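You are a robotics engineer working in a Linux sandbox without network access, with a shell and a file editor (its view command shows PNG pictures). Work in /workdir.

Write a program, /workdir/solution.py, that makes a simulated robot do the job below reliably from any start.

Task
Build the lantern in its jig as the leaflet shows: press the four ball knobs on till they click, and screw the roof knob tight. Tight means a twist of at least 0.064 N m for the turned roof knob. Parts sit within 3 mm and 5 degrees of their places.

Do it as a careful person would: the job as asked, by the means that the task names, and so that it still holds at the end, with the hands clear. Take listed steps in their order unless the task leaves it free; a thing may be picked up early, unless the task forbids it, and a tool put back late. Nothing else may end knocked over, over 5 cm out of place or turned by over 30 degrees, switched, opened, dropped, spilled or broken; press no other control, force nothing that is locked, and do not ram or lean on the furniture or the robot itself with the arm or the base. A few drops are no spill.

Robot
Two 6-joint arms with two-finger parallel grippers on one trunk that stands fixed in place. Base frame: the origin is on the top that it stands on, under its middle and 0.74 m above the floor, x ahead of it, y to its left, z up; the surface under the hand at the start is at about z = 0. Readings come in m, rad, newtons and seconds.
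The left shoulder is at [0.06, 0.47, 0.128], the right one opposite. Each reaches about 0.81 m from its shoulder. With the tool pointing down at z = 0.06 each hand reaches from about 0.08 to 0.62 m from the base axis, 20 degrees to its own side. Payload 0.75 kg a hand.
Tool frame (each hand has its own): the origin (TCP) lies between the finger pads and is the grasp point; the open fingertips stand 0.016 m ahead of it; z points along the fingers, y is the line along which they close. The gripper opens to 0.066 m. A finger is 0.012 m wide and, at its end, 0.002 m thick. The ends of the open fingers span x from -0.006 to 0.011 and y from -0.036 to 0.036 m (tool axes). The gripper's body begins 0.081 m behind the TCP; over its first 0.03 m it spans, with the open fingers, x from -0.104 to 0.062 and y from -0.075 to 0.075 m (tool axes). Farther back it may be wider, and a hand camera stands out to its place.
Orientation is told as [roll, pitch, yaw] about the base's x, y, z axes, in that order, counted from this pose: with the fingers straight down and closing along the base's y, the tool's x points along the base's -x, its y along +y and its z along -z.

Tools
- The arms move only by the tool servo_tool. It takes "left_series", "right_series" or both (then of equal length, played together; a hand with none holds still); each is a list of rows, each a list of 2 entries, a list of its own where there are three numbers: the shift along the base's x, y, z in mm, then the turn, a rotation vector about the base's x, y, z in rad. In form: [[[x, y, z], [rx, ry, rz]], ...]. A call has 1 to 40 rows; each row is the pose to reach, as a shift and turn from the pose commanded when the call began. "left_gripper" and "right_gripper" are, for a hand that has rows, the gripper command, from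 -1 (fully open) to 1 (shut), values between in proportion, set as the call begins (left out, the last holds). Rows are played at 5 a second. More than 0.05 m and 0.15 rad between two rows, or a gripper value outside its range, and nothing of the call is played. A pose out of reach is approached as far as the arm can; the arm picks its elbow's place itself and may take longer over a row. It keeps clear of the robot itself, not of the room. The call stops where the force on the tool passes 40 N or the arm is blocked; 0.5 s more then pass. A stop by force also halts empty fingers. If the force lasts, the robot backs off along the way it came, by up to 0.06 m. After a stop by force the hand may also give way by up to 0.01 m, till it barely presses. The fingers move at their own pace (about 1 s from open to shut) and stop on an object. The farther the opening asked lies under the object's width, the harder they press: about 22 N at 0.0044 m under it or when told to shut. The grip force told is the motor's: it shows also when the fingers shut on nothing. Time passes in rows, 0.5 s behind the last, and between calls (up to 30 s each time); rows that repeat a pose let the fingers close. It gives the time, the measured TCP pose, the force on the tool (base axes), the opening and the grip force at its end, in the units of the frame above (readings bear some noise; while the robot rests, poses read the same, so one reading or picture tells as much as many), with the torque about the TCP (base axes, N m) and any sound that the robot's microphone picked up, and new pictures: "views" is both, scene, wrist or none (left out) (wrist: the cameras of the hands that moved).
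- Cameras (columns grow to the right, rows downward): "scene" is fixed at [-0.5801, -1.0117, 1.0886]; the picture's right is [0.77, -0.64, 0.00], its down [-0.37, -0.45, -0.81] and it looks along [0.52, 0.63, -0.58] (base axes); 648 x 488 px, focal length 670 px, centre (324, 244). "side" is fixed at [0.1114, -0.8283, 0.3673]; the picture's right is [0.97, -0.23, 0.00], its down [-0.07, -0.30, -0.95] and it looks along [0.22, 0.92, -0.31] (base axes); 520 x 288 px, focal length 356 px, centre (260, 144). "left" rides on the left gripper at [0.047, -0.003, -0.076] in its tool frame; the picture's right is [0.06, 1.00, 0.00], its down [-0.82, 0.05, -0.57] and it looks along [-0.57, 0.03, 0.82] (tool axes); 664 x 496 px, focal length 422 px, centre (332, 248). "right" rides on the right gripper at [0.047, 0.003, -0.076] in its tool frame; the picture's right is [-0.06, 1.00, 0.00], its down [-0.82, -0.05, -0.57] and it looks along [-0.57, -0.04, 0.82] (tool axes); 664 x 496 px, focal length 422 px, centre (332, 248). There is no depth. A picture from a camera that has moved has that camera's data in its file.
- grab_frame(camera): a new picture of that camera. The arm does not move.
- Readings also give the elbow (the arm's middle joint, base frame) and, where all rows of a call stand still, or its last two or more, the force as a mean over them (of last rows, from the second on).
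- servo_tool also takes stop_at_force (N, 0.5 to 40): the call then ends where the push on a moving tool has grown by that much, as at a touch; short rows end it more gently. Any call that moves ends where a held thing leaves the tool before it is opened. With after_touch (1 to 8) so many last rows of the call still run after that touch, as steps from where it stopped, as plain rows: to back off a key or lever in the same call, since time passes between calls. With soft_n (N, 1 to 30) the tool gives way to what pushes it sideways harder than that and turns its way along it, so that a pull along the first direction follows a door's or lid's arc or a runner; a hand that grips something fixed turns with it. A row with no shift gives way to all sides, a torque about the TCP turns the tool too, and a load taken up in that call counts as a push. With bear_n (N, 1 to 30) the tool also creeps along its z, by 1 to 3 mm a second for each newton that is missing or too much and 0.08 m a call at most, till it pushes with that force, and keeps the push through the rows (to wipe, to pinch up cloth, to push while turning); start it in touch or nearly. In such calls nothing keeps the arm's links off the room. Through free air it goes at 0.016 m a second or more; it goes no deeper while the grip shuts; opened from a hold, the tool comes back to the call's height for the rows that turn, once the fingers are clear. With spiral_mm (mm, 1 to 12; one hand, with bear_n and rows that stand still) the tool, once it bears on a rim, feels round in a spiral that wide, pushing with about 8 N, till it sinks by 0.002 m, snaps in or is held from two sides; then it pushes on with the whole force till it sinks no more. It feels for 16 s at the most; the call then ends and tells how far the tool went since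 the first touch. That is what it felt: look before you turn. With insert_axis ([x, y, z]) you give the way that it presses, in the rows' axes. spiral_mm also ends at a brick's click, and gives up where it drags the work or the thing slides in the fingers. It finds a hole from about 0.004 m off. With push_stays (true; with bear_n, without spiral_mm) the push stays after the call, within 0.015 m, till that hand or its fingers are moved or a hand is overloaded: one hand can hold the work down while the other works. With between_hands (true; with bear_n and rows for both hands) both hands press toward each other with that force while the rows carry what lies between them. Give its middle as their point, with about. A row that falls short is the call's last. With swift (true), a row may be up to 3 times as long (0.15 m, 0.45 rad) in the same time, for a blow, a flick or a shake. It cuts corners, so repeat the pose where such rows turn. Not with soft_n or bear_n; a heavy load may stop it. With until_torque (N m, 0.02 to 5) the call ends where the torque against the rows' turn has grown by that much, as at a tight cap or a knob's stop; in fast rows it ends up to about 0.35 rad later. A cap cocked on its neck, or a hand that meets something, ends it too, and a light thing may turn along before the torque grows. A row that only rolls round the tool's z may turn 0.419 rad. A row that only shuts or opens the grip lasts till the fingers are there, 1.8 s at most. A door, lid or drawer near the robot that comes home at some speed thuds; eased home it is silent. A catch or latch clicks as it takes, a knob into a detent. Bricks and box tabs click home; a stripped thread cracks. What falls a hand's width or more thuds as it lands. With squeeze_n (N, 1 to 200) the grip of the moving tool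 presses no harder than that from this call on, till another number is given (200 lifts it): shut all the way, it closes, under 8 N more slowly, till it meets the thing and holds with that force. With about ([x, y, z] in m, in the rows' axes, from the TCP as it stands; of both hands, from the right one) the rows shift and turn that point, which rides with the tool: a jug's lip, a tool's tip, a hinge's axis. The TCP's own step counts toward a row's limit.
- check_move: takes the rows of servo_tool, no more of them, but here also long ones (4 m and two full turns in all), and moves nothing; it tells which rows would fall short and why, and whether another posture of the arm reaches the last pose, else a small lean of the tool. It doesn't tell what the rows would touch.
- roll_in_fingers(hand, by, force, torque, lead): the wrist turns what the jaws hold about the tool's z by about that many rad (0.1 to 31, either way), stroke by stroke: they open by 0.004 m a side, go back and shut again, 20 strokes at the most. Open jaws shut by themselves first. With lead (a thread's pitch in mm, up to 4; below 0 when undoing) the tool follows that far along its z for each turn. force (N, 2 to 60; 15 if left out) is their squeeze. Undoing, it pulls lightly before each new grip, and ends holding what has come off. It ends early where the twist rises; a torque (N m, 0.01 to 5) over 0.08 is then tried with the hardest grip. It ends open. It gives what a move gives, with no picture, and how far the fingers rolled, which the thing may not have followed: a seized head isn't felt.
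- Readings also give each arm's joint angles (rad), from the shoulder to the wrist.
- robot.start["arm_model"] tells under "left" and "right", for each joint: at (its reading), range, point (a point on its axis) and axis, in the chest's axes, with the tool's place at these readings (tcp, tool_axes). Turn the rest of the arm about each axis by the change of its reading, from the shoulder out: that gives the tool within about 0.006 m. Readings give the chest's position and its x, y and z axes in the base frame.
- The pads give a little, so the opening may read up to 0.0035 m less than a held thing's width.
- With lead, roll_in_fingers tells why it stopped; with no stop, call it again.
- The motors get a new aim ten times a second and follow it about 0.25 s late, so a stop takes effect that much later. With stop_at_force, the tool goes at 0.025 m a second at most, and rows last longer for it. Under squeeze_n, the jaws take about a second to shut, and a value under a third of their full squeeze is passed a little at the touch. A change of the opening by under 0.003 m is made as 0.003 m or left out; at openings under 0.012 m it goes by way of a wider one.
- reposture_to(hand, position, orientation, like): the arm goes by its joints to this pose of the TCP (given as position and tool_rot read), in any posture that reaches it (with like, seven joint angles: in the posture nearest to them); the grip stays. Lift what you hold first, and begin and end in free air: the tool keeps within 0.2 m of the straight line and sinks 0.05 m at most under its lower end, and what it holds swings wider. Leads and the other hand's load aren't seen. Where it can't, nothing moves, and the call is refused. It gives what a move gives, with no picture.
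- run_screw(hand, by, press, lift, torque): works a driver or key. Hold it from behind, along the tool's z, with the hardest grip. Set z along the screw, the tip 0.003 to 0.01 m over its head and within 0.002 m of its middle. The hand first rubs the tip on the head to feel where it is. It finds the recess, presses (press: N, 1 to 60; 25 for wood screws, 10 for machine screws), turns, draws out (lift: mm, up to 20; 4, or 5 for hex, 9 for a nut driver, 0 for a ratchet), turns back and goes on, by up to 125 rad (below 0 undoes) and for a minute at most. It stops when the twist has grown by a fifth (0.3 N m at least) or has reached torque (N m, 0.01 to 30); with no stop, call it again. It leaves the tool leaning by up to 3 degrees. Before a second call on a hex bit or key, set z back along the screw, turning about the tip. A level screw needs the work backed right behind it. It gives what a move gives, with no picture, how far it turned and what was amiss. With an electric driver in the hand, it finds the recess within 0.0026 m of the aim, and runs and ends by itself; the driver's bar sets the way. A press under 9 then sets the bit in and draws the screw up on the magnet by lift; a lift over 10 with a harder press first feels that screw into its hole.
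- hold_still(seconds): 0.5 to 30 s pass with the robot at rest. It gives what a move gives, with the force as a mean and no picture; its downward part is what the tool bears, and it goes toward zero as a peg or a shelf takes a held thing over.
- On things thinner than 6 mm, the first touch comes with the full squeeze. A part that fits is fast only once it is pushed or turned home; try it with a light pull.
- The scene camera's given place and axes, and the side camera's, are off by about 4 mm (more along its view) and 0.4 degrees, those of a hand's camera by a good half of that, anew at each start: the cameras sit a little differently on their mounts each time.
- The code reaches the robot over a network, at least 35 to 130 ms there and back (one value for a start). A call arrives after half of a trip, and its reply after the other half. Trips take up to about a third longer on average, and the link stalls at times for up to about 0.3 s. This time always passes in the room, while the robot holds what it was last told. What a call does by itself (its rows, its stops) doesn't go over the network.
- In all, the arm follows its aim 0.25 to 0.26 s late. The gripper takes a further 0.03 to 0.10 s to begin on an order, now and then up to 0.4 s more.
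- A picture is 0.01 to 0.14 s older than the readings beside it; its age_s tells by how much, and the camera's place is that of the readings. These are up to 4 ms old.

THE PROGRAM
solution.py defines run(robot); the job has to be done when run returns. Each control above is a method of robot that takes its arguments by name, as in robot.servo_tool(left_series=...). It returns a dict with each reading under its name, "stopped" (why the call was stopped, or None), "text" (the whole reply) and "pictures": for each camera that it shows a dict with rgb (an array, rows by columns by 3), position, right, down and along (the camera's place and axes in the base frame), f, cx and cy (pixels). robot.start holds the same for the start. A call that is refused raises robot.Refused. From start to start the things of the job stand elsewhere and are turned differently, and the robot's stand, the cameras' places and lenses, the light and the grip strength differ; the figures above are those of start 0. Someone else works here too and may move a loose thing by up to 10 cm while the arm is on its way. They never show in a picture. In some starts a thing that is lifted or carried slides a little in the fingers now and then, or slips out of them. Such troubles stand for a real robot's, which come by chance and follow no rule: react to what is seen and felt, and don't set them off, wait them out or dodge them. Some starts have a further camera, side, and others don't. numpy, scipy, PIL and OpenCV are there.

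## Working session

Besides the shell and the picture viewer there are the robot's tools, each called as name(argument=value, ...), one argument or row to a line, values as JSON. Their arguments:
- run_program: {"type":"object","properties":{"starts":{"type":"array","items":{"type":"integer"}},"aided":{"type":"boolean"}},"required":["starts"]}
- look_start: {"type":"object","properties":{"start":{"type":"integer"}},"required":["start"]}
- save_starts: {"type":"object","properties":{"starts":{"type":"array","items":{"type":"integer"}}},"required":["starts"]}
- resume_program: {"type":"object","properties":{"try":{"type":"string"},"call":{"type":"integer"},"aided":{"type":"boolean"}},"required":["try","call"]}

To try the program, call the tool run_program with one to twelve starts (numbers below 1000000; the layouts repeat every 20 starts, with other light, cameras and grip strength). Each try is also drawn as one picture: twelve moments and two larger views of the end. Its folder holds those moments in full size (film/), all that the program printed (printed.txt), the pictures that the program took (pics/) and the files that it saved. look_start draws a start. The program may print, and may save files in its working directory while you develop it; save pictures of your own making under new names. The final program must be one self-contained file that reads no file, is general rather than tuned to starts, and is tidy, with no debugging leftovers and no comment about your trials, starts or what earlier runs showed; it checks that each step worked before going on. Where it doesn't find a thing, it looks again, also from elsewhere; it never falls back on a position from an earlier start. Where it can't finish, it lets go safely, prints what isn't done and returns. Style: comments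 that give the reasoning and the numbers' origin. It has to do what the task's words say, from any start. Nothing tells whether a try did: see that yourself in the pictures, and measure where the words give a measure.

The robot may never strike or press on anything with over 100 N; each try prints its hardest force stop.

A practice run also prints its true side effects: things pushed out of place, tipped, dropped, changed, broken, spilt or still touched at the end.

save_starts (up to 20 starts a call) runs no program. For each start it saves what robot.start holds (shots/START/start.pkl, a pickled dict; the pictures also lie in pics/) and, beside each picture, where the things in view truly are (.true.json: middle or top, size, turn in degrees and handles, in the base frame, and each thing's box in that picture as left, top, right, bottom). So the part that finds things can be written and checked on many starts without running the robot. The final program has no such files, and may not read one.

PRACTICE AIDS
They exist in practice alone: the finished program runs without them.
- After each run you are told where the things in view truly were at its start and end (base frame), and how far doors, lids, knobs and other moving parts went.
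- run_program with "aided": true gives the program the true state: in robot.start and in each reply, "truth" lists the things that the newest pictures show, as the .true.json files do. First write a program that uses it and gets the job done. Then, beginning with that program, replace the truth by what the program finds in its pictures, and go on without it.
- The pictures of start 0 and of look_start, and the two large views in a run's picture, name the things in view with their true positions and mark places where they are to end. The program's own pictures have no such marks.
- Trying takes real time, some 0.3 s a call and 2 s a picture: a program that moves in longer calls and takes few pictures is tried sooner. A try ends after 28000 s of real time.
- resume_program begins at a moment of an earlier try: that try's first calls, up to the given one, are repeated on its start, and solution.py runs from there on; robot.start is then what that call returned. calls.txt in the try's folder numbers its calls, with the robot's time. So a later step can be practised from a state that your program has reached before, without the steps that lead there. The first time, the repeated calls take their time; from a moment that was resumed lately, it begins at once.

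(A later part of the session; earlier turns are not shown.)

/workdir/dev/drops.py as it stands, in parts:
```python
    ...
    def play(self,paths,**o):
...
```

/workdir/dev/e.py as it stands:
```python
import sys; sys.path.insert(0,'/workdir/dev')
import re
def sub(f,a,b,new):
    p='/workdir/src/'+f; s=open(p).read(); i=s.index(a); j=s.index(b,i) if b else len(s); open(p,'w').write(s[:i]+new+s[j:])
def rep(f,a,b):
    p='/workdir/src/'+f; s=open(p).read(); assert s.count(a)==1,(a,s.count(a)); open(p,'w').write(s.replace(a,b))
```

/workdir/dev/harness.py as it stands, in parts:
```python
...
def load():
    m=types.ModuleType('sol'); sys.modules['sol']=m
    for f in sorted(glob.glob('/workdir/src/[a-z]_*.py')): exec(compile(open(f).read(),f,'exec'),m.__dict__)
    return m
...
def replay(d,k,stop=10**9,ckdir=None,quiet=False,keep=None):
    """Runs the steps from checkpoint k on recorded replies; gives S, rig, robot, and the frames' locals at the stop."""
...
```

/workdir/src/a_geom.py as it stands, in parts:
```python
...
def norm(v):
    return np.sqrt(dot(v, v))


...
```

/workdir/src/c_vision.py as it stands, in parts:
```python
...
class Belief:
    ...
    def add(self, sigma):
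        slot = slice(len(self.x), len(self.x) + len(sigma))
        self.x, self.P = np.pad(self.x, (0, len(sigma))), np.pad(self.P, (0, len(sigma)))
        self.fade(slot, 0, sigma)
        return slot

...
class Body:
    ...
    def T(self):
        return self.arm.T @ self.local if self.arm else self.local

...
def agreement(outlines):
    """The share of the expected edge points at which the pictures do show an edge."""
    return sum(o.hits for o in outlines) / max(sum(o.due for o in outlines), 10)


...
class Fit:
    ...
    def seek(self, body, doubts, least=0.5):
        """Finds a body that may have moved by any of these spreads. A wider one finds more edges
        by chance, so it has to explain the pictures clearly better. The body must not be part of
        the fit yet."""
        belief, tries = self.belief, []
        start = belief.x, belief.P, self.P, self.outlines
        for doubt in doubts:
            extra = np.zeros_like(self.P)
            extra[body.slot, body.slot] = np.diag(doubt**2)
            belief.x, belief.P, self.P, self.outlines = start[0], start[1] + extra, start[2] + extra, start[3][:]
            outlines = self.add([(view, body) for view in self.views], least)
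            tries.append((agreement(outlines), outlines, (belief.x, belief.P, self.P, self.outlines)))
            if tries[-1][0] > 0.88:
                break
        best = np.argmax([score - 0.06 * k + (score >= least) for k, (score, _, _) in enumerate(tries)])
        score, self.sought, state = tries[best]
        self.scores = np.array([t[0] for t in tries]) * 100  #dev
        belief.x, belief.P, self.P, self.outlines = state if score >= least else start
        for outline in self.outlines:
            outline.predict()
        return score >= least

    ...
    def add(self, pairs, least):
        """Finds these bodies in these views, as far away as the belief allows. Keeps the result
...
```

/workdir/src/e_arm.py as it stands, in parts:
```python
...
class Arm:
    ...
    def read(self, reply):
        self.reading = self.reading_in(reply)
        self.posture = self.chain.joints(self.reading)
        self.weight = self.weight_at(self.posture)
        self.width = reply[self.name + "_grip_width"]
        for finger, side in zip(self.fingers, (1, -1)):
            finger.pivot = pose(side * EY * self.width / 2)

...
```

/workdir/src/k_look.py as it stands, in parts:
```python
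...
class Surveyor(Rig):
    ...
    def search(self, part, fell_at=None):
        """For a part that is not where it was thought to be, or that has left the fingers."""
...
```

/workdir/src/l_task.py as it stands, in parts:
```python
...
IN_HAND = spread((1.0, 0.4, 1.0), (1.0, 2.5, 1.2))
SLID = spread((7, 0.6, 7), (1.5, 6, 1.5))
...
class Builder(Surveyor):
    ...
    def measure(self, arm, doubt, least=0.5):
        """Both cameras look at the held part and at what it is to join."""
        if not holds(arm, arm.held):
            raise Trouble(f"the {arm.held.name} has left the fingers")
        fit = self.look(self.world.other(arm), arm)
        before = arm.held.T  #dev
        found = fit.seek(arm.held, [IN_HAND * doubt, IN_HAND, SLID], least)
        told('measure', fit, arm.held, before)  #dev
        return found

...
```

View /workdir/v/a.jpg

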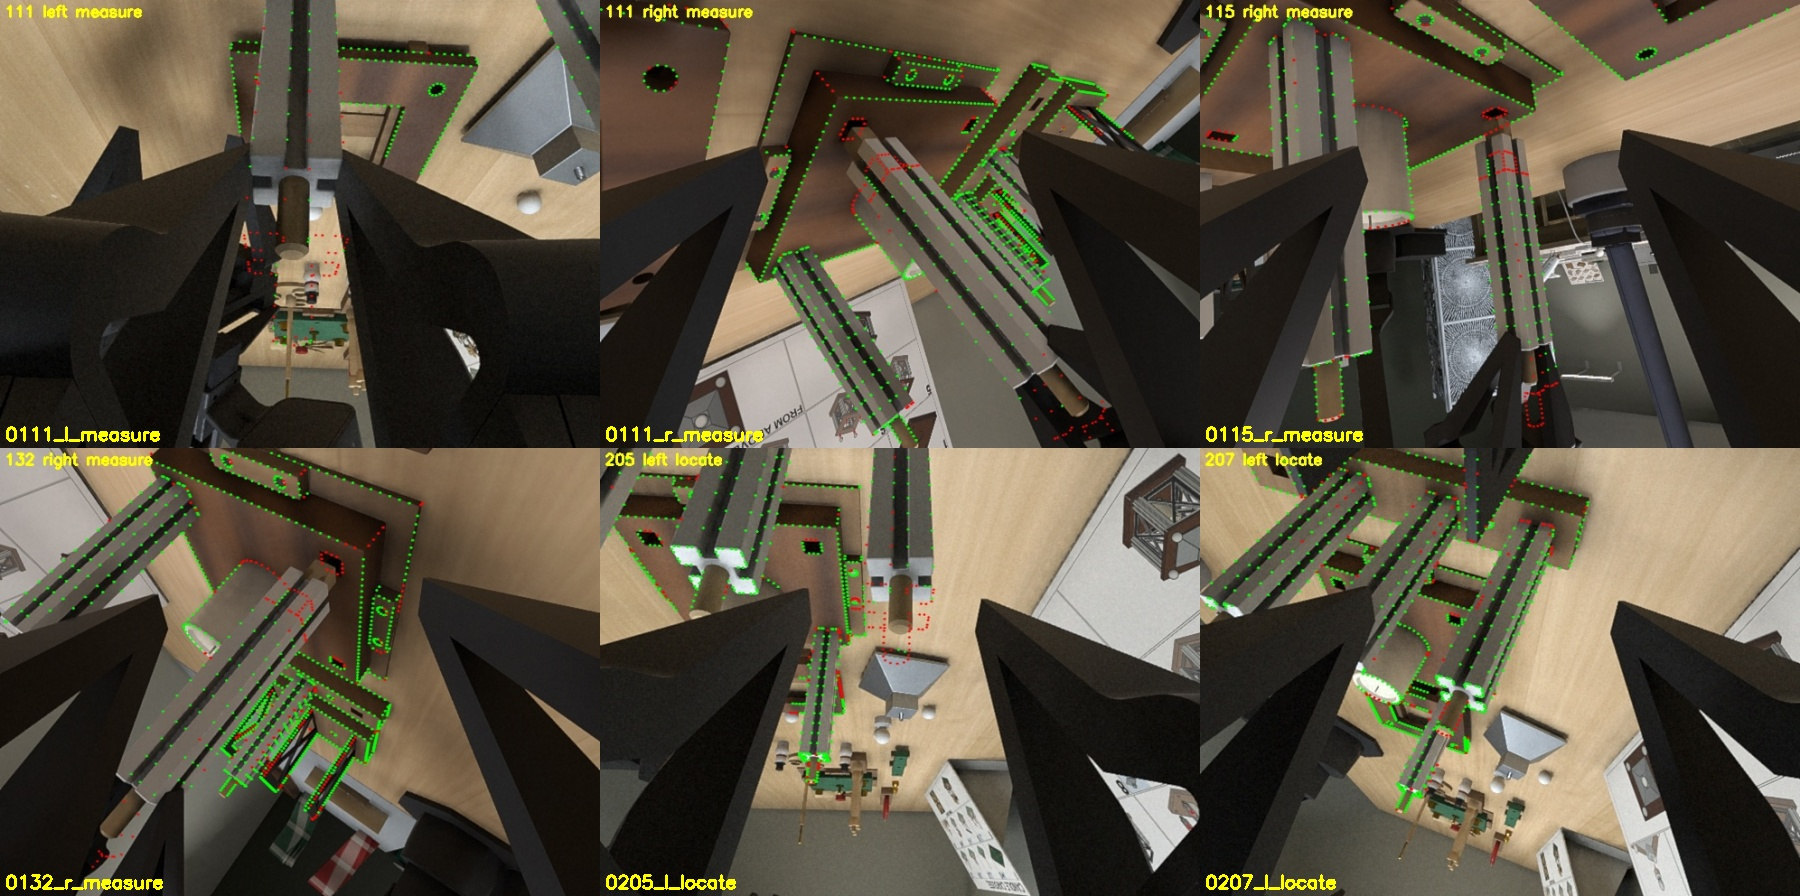

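```bash
cd /workdir; sed -n 1,100p src/c_vision.py; echo ...; sed -n 225,250p src/c_vision.py; sed -n 291,330p src/c_vision.py
```

```text
# ---------------------------------------------------------------- what is where

class Belief:
    """Everything that is only roughly known, as one Gaussian: the arms' errors, the cameras'
    mounts and the pose of every thing. Each picture updates all of it together, so whatever two
    cameras both see ties their arms to each other."""

    def __init__(self):
        self.x, self.P = np.zeros(0), np.zeros((0, 0))

    def add(self, sigma):
        slot = slice(len(self.x), len(self.x) + len(sigma))
        self.x, self.P = np.pad(self.x, (0, len(sigma))), np.pad(self.P, (0, len(sigma)))
        self.fade(slot, 0, sigma)
        return slot

    def fade(self, slot, keep, sigma):
        self.x[slot] *= keep
        self.P[slot] *= keep
        self.P[:, slot] *= keep
        self.P[slot, slot] += np.diag(np.square(sigma))


class Body:
    """A thing or a camera. It stands in the room or rides on an arm, and its error is a small
    shift and turn of the frame `pivot`."""

    def __init__(self, belief, name, shape, T, sigma, arm=None):
        self.belief, self.name, self.shape = belief, name, shape
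        self.slot = belief.add(sigma)
        self.put(T, sigma, arm)

    def put(self, T, sigma, arm=None, pivot=None):
        """Poses are in the tool frame if an arm is given."""
        self.arm = arm
        self.pivot = T if pivot is None else pivot
        self.rest = inverse(self.pivot) @ T
        self.belief.fade(self.slot, 0, sigma)

    def lay(self, T, sigma):
        """Puts it in the room, with doubts about its middle and along the room's axes."""
        self.put(T, sigma, pivot=pose(apply(T, self.shape.centre)))

    def loosen(self, sigma):
        self.belief.fade(self.slot, 1, sigma)

    @property
    def local(self):
        error = self.belief.x[self.slot]
        return self.pivot @ pose(error[:3], turn(error[3:])) @ self.rest

    @property
    def T(self):
        return self.arm.T @ self.local if self.arm else self.local

    @property
    def middle(self):
        return apply(self.T, self.shape.centre)

    @property
    def doubt(self):
        sigma = np.sqrt(np.abs(self.belief.P.diagonal()[self.slot]))
        return max(sigma[:3].max(), sigma[3:].max() * self.shape.radius)

    def motion(self):
        """How each unknown moves the body: the shift of the room's origin, and the turn."""
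        out = self.arm.motion() if self.arm else np.zeros((6, len(self.belief.x)))
        frame = self.T @ inverse(self.rest)
        axes = frame[:3, :3]
        out[:, self.slot] = np.block([[axes, np.cross(frame[:3, 3], axes.T).T], [0 * axes, axes]])
        return out


def camera_pose(picture):
    u, _, v = np.linalg.svd(np.c_[picture["right"], picture["down"], picture["along"]])
    return pose(picture["position"], u @ v)


class View:
    """One picture. T is its camera's pose as last estimated."""

    def __init__(self, picture, camera):
        self.camera, self.T, self.rgb, self.f = camera, camera.T, picture["rgb"], picture["f"]
        self.centre = np.array([picture["cx"] - 0.5, picture["cy"]])
        self.smooth = cv2.GaussianBlur(self.rgb.astype(np.float32), (0, 0), 0.7)
        self.grain = np.median(norm(np.diff(self.smooth[::8], axis=1)))

    def project(self, points):
        local = (points - self.T[:3, 3]) @ self.T[:3, :3]
        return self.centre + self.f * local[..., :2] / np.maximum(local[..., 2:], 1e-4)

    def rays(self, pixels):
        flat = (np.asarray(pixels) - self.centre) / self.f
        return flat @ self.T[:3, :2].T + self.T[:3, 2]

    def inside(self, pixels, border=4):
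        return ((pixels > border) & (pixels < np.array(self.rgb.shape[1::-1]) - 1 - border)).all(-1)

...
    mixes = 1.3 * random.standard_normal((int(np.clip(12 * size**2, 20, 1200)), M.shape[1]))
    mixes[0] = 0
    for tolerance in np.r_[np.geomspace(np.clip(size / 3, 1.5, 7), 0.8, 9), 0.8].astype(np.float32):
        moved = mixes.astype(np.float32) @ M.T
        gaps = places.T[:, None] - moved
        merit = strengths.T[:, None] / (1 + (gaps / tolerance)**2 / 3)**3
        weight = merit.max(0)
        order = np.argsort(dot(mixes, mixes) - 3 * weight.sum(1))[:np.clip(len(mixes) * 2 // 3, 6, 120)]
        merit, gaps, weight = merit[:, order], gaps[:, order], weight[order] / tolerance**2
        aim = moved[order] + (merit**2 * gaps).sum(0) / ((merit**2).sum(0) + 1e-20)
        normal = (M.T * weight[:, None]) @ M + 0.5 * np.eye(M.shape[1])
        mixes = np.linalg.solve(normal, ((weight * aim) @ M)[..., None])[..., 0]
    return modes @ mixes[0]


class Fit:
    """One update of the belief from pictures that were taken together."""
    PIXEL_ERROR = 0.7       # about three times the scatter, because neighbouring points err alike

    def __init__(self, belief, hidden):
        self.belief, self.hidden = belief, hidden
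        self.x, self.P = belief.x.copy(), belief.P.copy()
        self.outlines = []
        self.random = np.random.default_rng(0)

    def seek(self, body, doubts, least=0.5):
    def add(self, pairs, least):
        """Finds these bodies in these views, as far away as the belief allows. Keeps the result
        if its agreement is at least `least`. Returns the outlines either way."""
        before = self.belief.x, self.belief.P
        new = self.trace(pairs)
        if sum(map(len, new)) < 10:
            return []
        # The ways in which the unknowns can move the points, each as large as it is likely.
        motion = np.vstack([o.motion for o in new])
        variances, axes = np.linalg.eigh(motion @ self.belief.P @ motion.T)
        roots = np.split(axes * np.sqrt(np.maximum(variances, 0)), len(new))
        modes = np.vstack([o.lever @ root for o, root in zip(new, roots)])
        modes = modes @ np.linalg.eigh(modes.T @ modes)[1][:, -8:]
        reach = int(np.clip(3 + 3 * np.percentile(norm(modes), 80), 4, 70))
        for outline in new:
            outline.scan(reach)
        shift = best_shift(modes, np.vstack([o.places for o in new]),
                           np.vstack([o.strengths for o in new]), self.random)
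        for outline, expected in zip(new, np.split(shift, np.cumsum([len(o) for o in new]))):
            outline.choose(expected)
        self.solve(self.outlines + new, 1.0, fresh=new)
        if abs(shift).max() > 3:
            new = self.trace(pairs)
        for tolerance in (3.0, 1.5, 1.0) if reach > 8 else (1.2,):
            for outline in new:
                outline.scan(3)
                outline.choose()
            self.solve(self.outlines + new, tolerance)
        if agreement(new) >= least:
            self.outlines += [o for o in new if agreement([o]) > 0.6 * least]
            self.solve(self.outlines, 0.8)
        else:
            self.belief.x, self.belief.P = before
            for outline in self.outlines:
                outline.predict()
        for view, _ in pairs:
            view.T = view.camera.T
        return new
```

```bash
cd /workdir; python3 - <<'E'
import glob,re
import numpy as np
for f in sorted(glob.glob('runs/0[12]*/log.txt')):
    seen=set()
    for l in open(f):
        if 'FETCH' in l: key=l.split()[0]
        m=re.search(r'measure ([a-z ]+) \[(.*?)\].*hand \[(.*)\]',l)
        if m:
            h=np.array(m[3].split(),float)
            if (np.linalg.norm(h[:3])>4 or abs(h[3:]).max()>5) and key not in seen:
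                seen.add(key); print(f[5:-8],l.split()[0],m[1],m[2],h)
E
for s in 141 150; do n=$(grep -n "MISHAP" runs/022_start$s/log.txt | head -1 | cut -d: -f1); sed -n "$((n-10)),$((n+12))p" runs/022_start$s/log.txt | cut -c1-170; echo; done; grep -B6 -A3 FAIL runs/022_start151/log.txt | cut -c1-170
```

```text
020_start104 312/621 panel 87 88 [ 0.7 -0.2 -1.4  0.2  8.5  0.1]
020_start105 220/464 panel 82 83 78 [-0.3  0.3 -1.9  0.1 10.3 -0.8]
020_start106 203/434 panel 85 85 84 [-2.1  0.1  6.  -0.6  2.3 -0.2]
020_start106 347/755 frame 87 87 87 [ 2.6 -0.   5.9  0.5  0.4 -0.1]
020_start116 245/502 panel 83 83 82 [ 4.1 -0.1  3.9  0.1 -0.3  0.8]
020_start119 291/586 panel 33 85 83 [ 0.2 -0.3 -0.6  0.5  9.5 -0.4]
021_start123 784/1694 roof knob 16 24 71 [ 1.5  0.5 14.8 -1.4  0.5  0.4]
021_start129 276/508 panel 89 [ 0.2  0.3 -0.9 -0.1  6.7 -0.4]
021_start132 115/239 post 51 51 82 [ 2.1  0.1 10.8 -0.5 -0.  -0.3]
021_start135 316/674 panel 86 86 86 [-1.6  0.   4.1 -0.6 -0.3  0.4]
021_start135 799/1613 ball knob 33 87 88 [ 2.7  0.1 -3.3 -0.   0.1 -0. ]
022_start141 60/136 post 49 83 83 [-5.9  0.1  9.4 -0.6  0.4 -0.4]
022_start147 403/893 panel 76 76 76 [-0.6 -0.1  5.3  0.1  7.   0.8]
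022_start147 504/1104 frame 73 77 77 [-1.7 -0.1  6.5  0.7 -0.2  0.1]
022_start149 228/479 panel 81 82 81 [ 0.5  0.1 -0.8 -0.1  6.5  0.1]
022_start149 327/679 panel 77 78 77 [-3.1  0.1  4.7 -0.6 -0.2  0.3]
022_start153 240/487 panel 76 73 70 [-0.5 -0.  -0.3  0.1  9.3 -0.5]
355/708   peck 10.0 [ 0.9 -0.9 -6.3] [ 0.5 18.3  1.6 -0.8 -6.2  1.0]
356/709   peck 13.0 [ 0.7 -0.7 -9.9] [ 0.8 25.4  1.4 -1.7 -4.7  1.6]
357/710   measure panel [81 81 81] [240, 80] marks [79, 83] by [ 0.1  0.1 -0.2  0.2 -0.0 -0.0] hand [ 0.6  0.1 -0.1  0.1 -0.3  0.1]
357/710   gaps [  0.6  -0.5 -10.9   0.5  -0.5  -9.5]
358/712   stage [ 1.3 -1.2  1.3 -0.3 -0.0  0.1]
359/715   stage [ 1.7 -1.9  4.4 -0.5 -0.3  0.1]
360/718   stage [ 1.3 -0.9  3.7 -0.5 -0.3  0.3]
361/719   lowered [-1.5  0.2  1.7 -0.2 -0.1 -0.2]
364/724   locate panel [73] [61, 161] marks [86, 81] by [ 0.9  1.4 -2.7 -0.0  0.8  0.1]
364/724 PLACED panel [ 2.1  1.4 -2.7 -0.0  0.8  0.1]
364/724 MISHAP it is 3.7 mm and 1 degrees off its place
364/724 FETCH panel left lean -30 cost 1.0 [  0.0   0.0 104.0] [264.3  11.3] [263.0   9.9]
366/727   locate panel [87] [39] marks [87] by [ 0.0 -0.0 -0.0 -0.0  0.0 -0.1]
367/729   settle 0 [ 1.0  0.0 -1.5 -0.1  0.0  0.3]
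369/732   locate panel [70] [41] marks [78] by [-0.0 -0.0 -0.0  0.0 -0.1  0.1]
369/732   settle 0 [-0.8  0.2 -0.1 -0.0  0.0  0.1]
370/734   gripped 2.9 [ 0.9 -0.6  0.3 -0.1 -0.1 -0.1]
371/735   stage [-0.2 -0.3 -2.3  0.1  0.1  0.0]
372/736   lowered [-0.2  0.4 -2.6  0.3  0.1 -0.1]
375/741   locate panel [73] [82, 171] marks [87, 81] by [ 0.4 -0.5  0.1  0.2 -0.1  0.3]
375/741 PLACED panel [ 0.4 -0.7  0.1  0.2 -0.1  0.2]
375/741 CHECKPOINT 11 cpu 75
375/741 FETCH frame right lean -25 cost 0.6 [  0.0 -57.5   1.5] [ 299.6 -190.1] [319.0  10.2]

353/686   peck 7.0 [ 0.9 -0.6 -6.1] [-0.0 19.6  1.6  0.4 -2.4  2.5]
354/687   peck 10.0 [ 1.2 -0.8 -7.5] [ 0.1 22.7  1.4  0.3 -2.9  5.1]
355/688   measure panel [82 82 82] [229, 87] marks [82, 76] by [-0.2  0.1 -0.1 -0.0  0.1  0.0] hand [ 0.2  0.1 -0.3  0.1 -0.2  0.0]
355/688   gaps [ 0.4 -0.8 -8.3  0.4 -0.8 -7.3]
356/690   stage [ 0.7 -0.5 -0.7  0.0 -0.1  0.2]
357/693   stage [ 0.5 -0.8  1.6 -0.1 -0.2 -0.0]
358/696   stage [ 0.5 -0.9  0.5 -0.2 -0.1  0.1]
359/697   lowered [-1.9  0.5  0.3  0.0  0.1 -0.4]
362/702   locate panel [72] [48, 184] marks [82, 82] by [ 1.4  0.9 -1.3  0.1  0.5  1.0]
362/702 PLACED panel [ 2.3  1.0 -1.3  0.1  0.5  1.0]
362/702 MISHAP it is 2.9 mm and 1 degrees off its place
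362/702 FETCH panel left lean -30 cost 1.0 [  0.0   0.0 104.0] [267.3   8.5] [265.4   7.3]
364/705   locate panel [97] [21] marks [81] by [ 0.1  0.0 -0.1 -0.0  0.1 -1.0]
365/707   settle 0 [ 0.7  0.8 -1.1  0.2 -0.0  0.4]
367/710   locate panel [48] [48] marks [75] by [-0.0 -0.0 -0.0 -0.0 -0.0 -0.0]
368/711   settle 1 [-0.7 -0.5 -0.2 -0.0 -0.2  0.2]
369/713   gripped 2.8 [ 0.8  0.3  0.4 -0.1  0.0 -0.1]
370/714   stage [ 0.4 -0.7 -0.8 -0.0  0.2  0.0]
371/716   lowered [-0.4  1.0 -1.4  0.1 -0.2 -0.0]
374/720   locate panel [68] [43, 204] marks [81, 81] by [ 0.2  0.5 -0.3  0.1 -0.2  0.3]
374/720 PLACED panel [ 0.3  0.5 -0.3  0.1 -0.2  0.4]
374/720 CHECKPOINT 11 cpu 69
374/720 FETCH frame right lean -15 cost 0.6 [  0.0 -57.5   1.5] [ 300.8 -192.8] [321.2   7.1]

725/1577   settle 2 [ 0.1  0.1  0.2  0.3 -0.4  0.5]
727/1586 STROKE h 0.79 to -75 w 27.8 twist -0.100 [-0.32, -0.14, 0.1] [-1.1  0.0  0.6 -0.1  0.1 -0.4] []
730/1594   locate roof knob [77 77] [69, 58] marks [87, 85] by [-0.1  1.6 -0.3 -0.0  0.0 -0.0]
732/1597   settle 2 [-0.5 -0.1  0.2 -0.4 -0.2  0.3]
734/1602 STOPPED stopped in row 10 (left hand): the held thing left the tool; the commanded pose is now the measured one
734/1602 TEXT ['stopped in row 10 (left hand): the held thing left the tool; the commanded pose is now the measured one']
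734/1602 FAIL the left arm stopped: stopped in row 10 (left hand): the held thing left the tool; the commanded pose is now the measured one
739/1617 CHECKPOINT 18 cpu 153
739/1617 STROKES left lean 35 reach 75
746/1639   locate roof knob [76 76] [67, 69] marks [87, 79] by [ 1.2  0.1  0.1  0.0  0.2 -0.0]
```

```bash
cd /workdir; export OMP_NUM_THREADS=1 OPENBLAS_NUM_THREADS=1; cp -r src bak/src022; python3 - <<'E'
import sys; sys.path.insert(0,'dev')
from e import *
sub('c_vision.py','    def seek(self','        best = np.argmax([score - 0.06','''    def seek(self, body, doubts, least=0.5, leaps=()):
        """Finds a body that may have moved by any of these spreads, or, failing that, by one of the
        leaps as well. A wider search finds more edges by chance, so it has to explain the pictures
        clearly better. The body must not be part of the fit yet."""
        belief, tries = self.belief, []
        start = belief.x, belief.P, self.P, self.outlines
        for doubt, leap in [(doubt, 0) for doubt in doubts] + [(doubts[-1], leap) for leap in leaps]:
            x, extra = start[0].copy(), np.zeros_like(self.P)
            x[body.slot] += leap
            extra[body.slot, body.slot] = np.diag(doubt**2)
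            belief.x, belief.P, self.P, self.outlines = x, start[1] + extra, start[2] + extra, start[3][:]
            outlines = self.add([(view, body) for view in self.views], least)
            tries.append((agreement(outlines), outlines, (belief.x, belief.P, self.P, self.outlines)))
            if max(score for score, _, _ in tries) > (0.88 if len(tries) < len(doubts) else 0.7):
                break
''')
rep('l_task.py','''        found = fit.seek(arm.held, [IN_HAND * doubt, IN_HAND, SLID], least)
''','''        downward = np.r_[-arm.T[2, :3], 0, 0, 0] * MM
        found = fit.seek(arm.held, [IN_HAND * doubt, IN_HAND, SLID], least, [11 * downward, 22 * downward])
''')
E
cat > /tmp/t.py <<'E'
import sys; sys.path.insert(0,'/workdir/dev')
import harness
harness.replay('022_start147',3,118)
E
python3 /tmp/t.py | tail -12 | cut -c1-200
```

```text
92   stage [ 0.4 -0.4  3.8 -0.2 -0.1  0.1]
93   lowered [-0.5  0.9  0.4  0.1 -0.2 -0.4]
96   locate post [80] [99, 161] marks [81, 82] by [ 0.1  0.3  0.2  0.0 -0.1 -0.1]
96 PLACED post [ 0.1  0.6  0.2  0.0 -0.1 -0.1]
96 FETCH post left lean 25 cost 0.6 [ 0.0  0.0 94.0] [428.4 166.5] [259.5 -44.9]
99   locate post [88] [100] marks [80] by [-0.1 -0.0  0.1 -0.1  0.1  0.1]
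100   settle 0 [ 0.1  1.9 -1.1  0.1  0.3  0.1]
102   locate post [72] [104] marks [76] by [-0.1 -0.1  0.0 -0.1 -0.0 -0.0]
103   settle 1 [-0.2 -0.0 -0.7 -0.1  0.3  0.1]
104   gripped 21.5 [ 0.2 -0.9  1.0 -0.1 -0.3 -0.1]
111   measure post [41 41 44 84] [159, 80] marks [81, 91] by [ -0.1   0.1 -21.2   0.5   0.2   0.3] hand [ 8.3 -0.0 19.4  0.0  0.5 -0.4]
115   measure post [41 41 38 81] [153, 81] marks [79, 90] by [ -0.8  -0.0 -20.9   0.3   0.4  -0.2] hand [ 8.5 -0.1 19.2  0.4  0.3  0.0]
```

```bash
cd /workdir; export OMP_NUM_THREADS=1 OPENBLAS_NUM_THREADS=1; cat > dev/header.txt <<'E'
"""Builds the lantern in its jig, in the leaflet's order: candle, corner posts, cross panels, top
frame, ball knobs, roof and roof knob.

The arms' readings are off by millimetres and degrees, while the lantern's joints have about half a
millimetre of play. So every pose comes from pictures: edge models of the station and the parts are
fitted to them, and one Kalman filter holds all poses together with the arms' errors. While one hand
offers a part to its joint, the other hand's camera watches. A step counts as done once it has been
seen, heard or felt; after a mishap the part is looked for and the step is taken up again.

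Poses are 4 x 4 matrices in metres in the base frame. Sizes of things are in mm; they were measured
in pictures of the hands' cameras.
"""
E
cat > dev/build.py <<'E'
"""Joins src/ into one file without the development lines."""
import glob,re,sys
text=open('/workdir/dev/header.txt').read()+'\n'
for f in sorted(glob.glob('/workdir/src/[a-z]_*.py')):
    text+=''.join(l for l in open(f) if not l.rstrip().endswith('#dev'))
text=re.sub(r'\n{4,}','\n\n\n',text).rstrip()+'\n'
open(sys.argv[1],'w').write(text)
for i,l in enumerate(text.split('\n'),1):
    if len(l)>120 or l!=l.rstrip() or re.search(r'\b(note|snap|told|checkpoint)\(|VERBOSE|truth|#dev',l): print(i,len(l),l)
print(text.count('\n'),'lines')
E
python3 dev/build.py /tmp/final.py; python3 -m pyflakes /tmp/final.py 2>&1 | head; python3 -m pycodestyle --max-line-length=120 /tmp/final.py 2>&1 | head; echo "0 drops post,panel until 11" > dev/cfg; rm -rf runs/019_*
```

```text
609 123         self.places, self.strengths = self.view.crossings(self.pixels, self.normals, self.dark, reach, self.body.shape.hue)
1398 130     return [T for score, T in rated if score > 0.68 and Space(world).gap(moved(T, part.shape.filling * (1, 1, 1, 0.5))) > -6 * MM]
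2530 lines
python3.13: No module named pyflakes
python3.13: No module named pycodestyle
```

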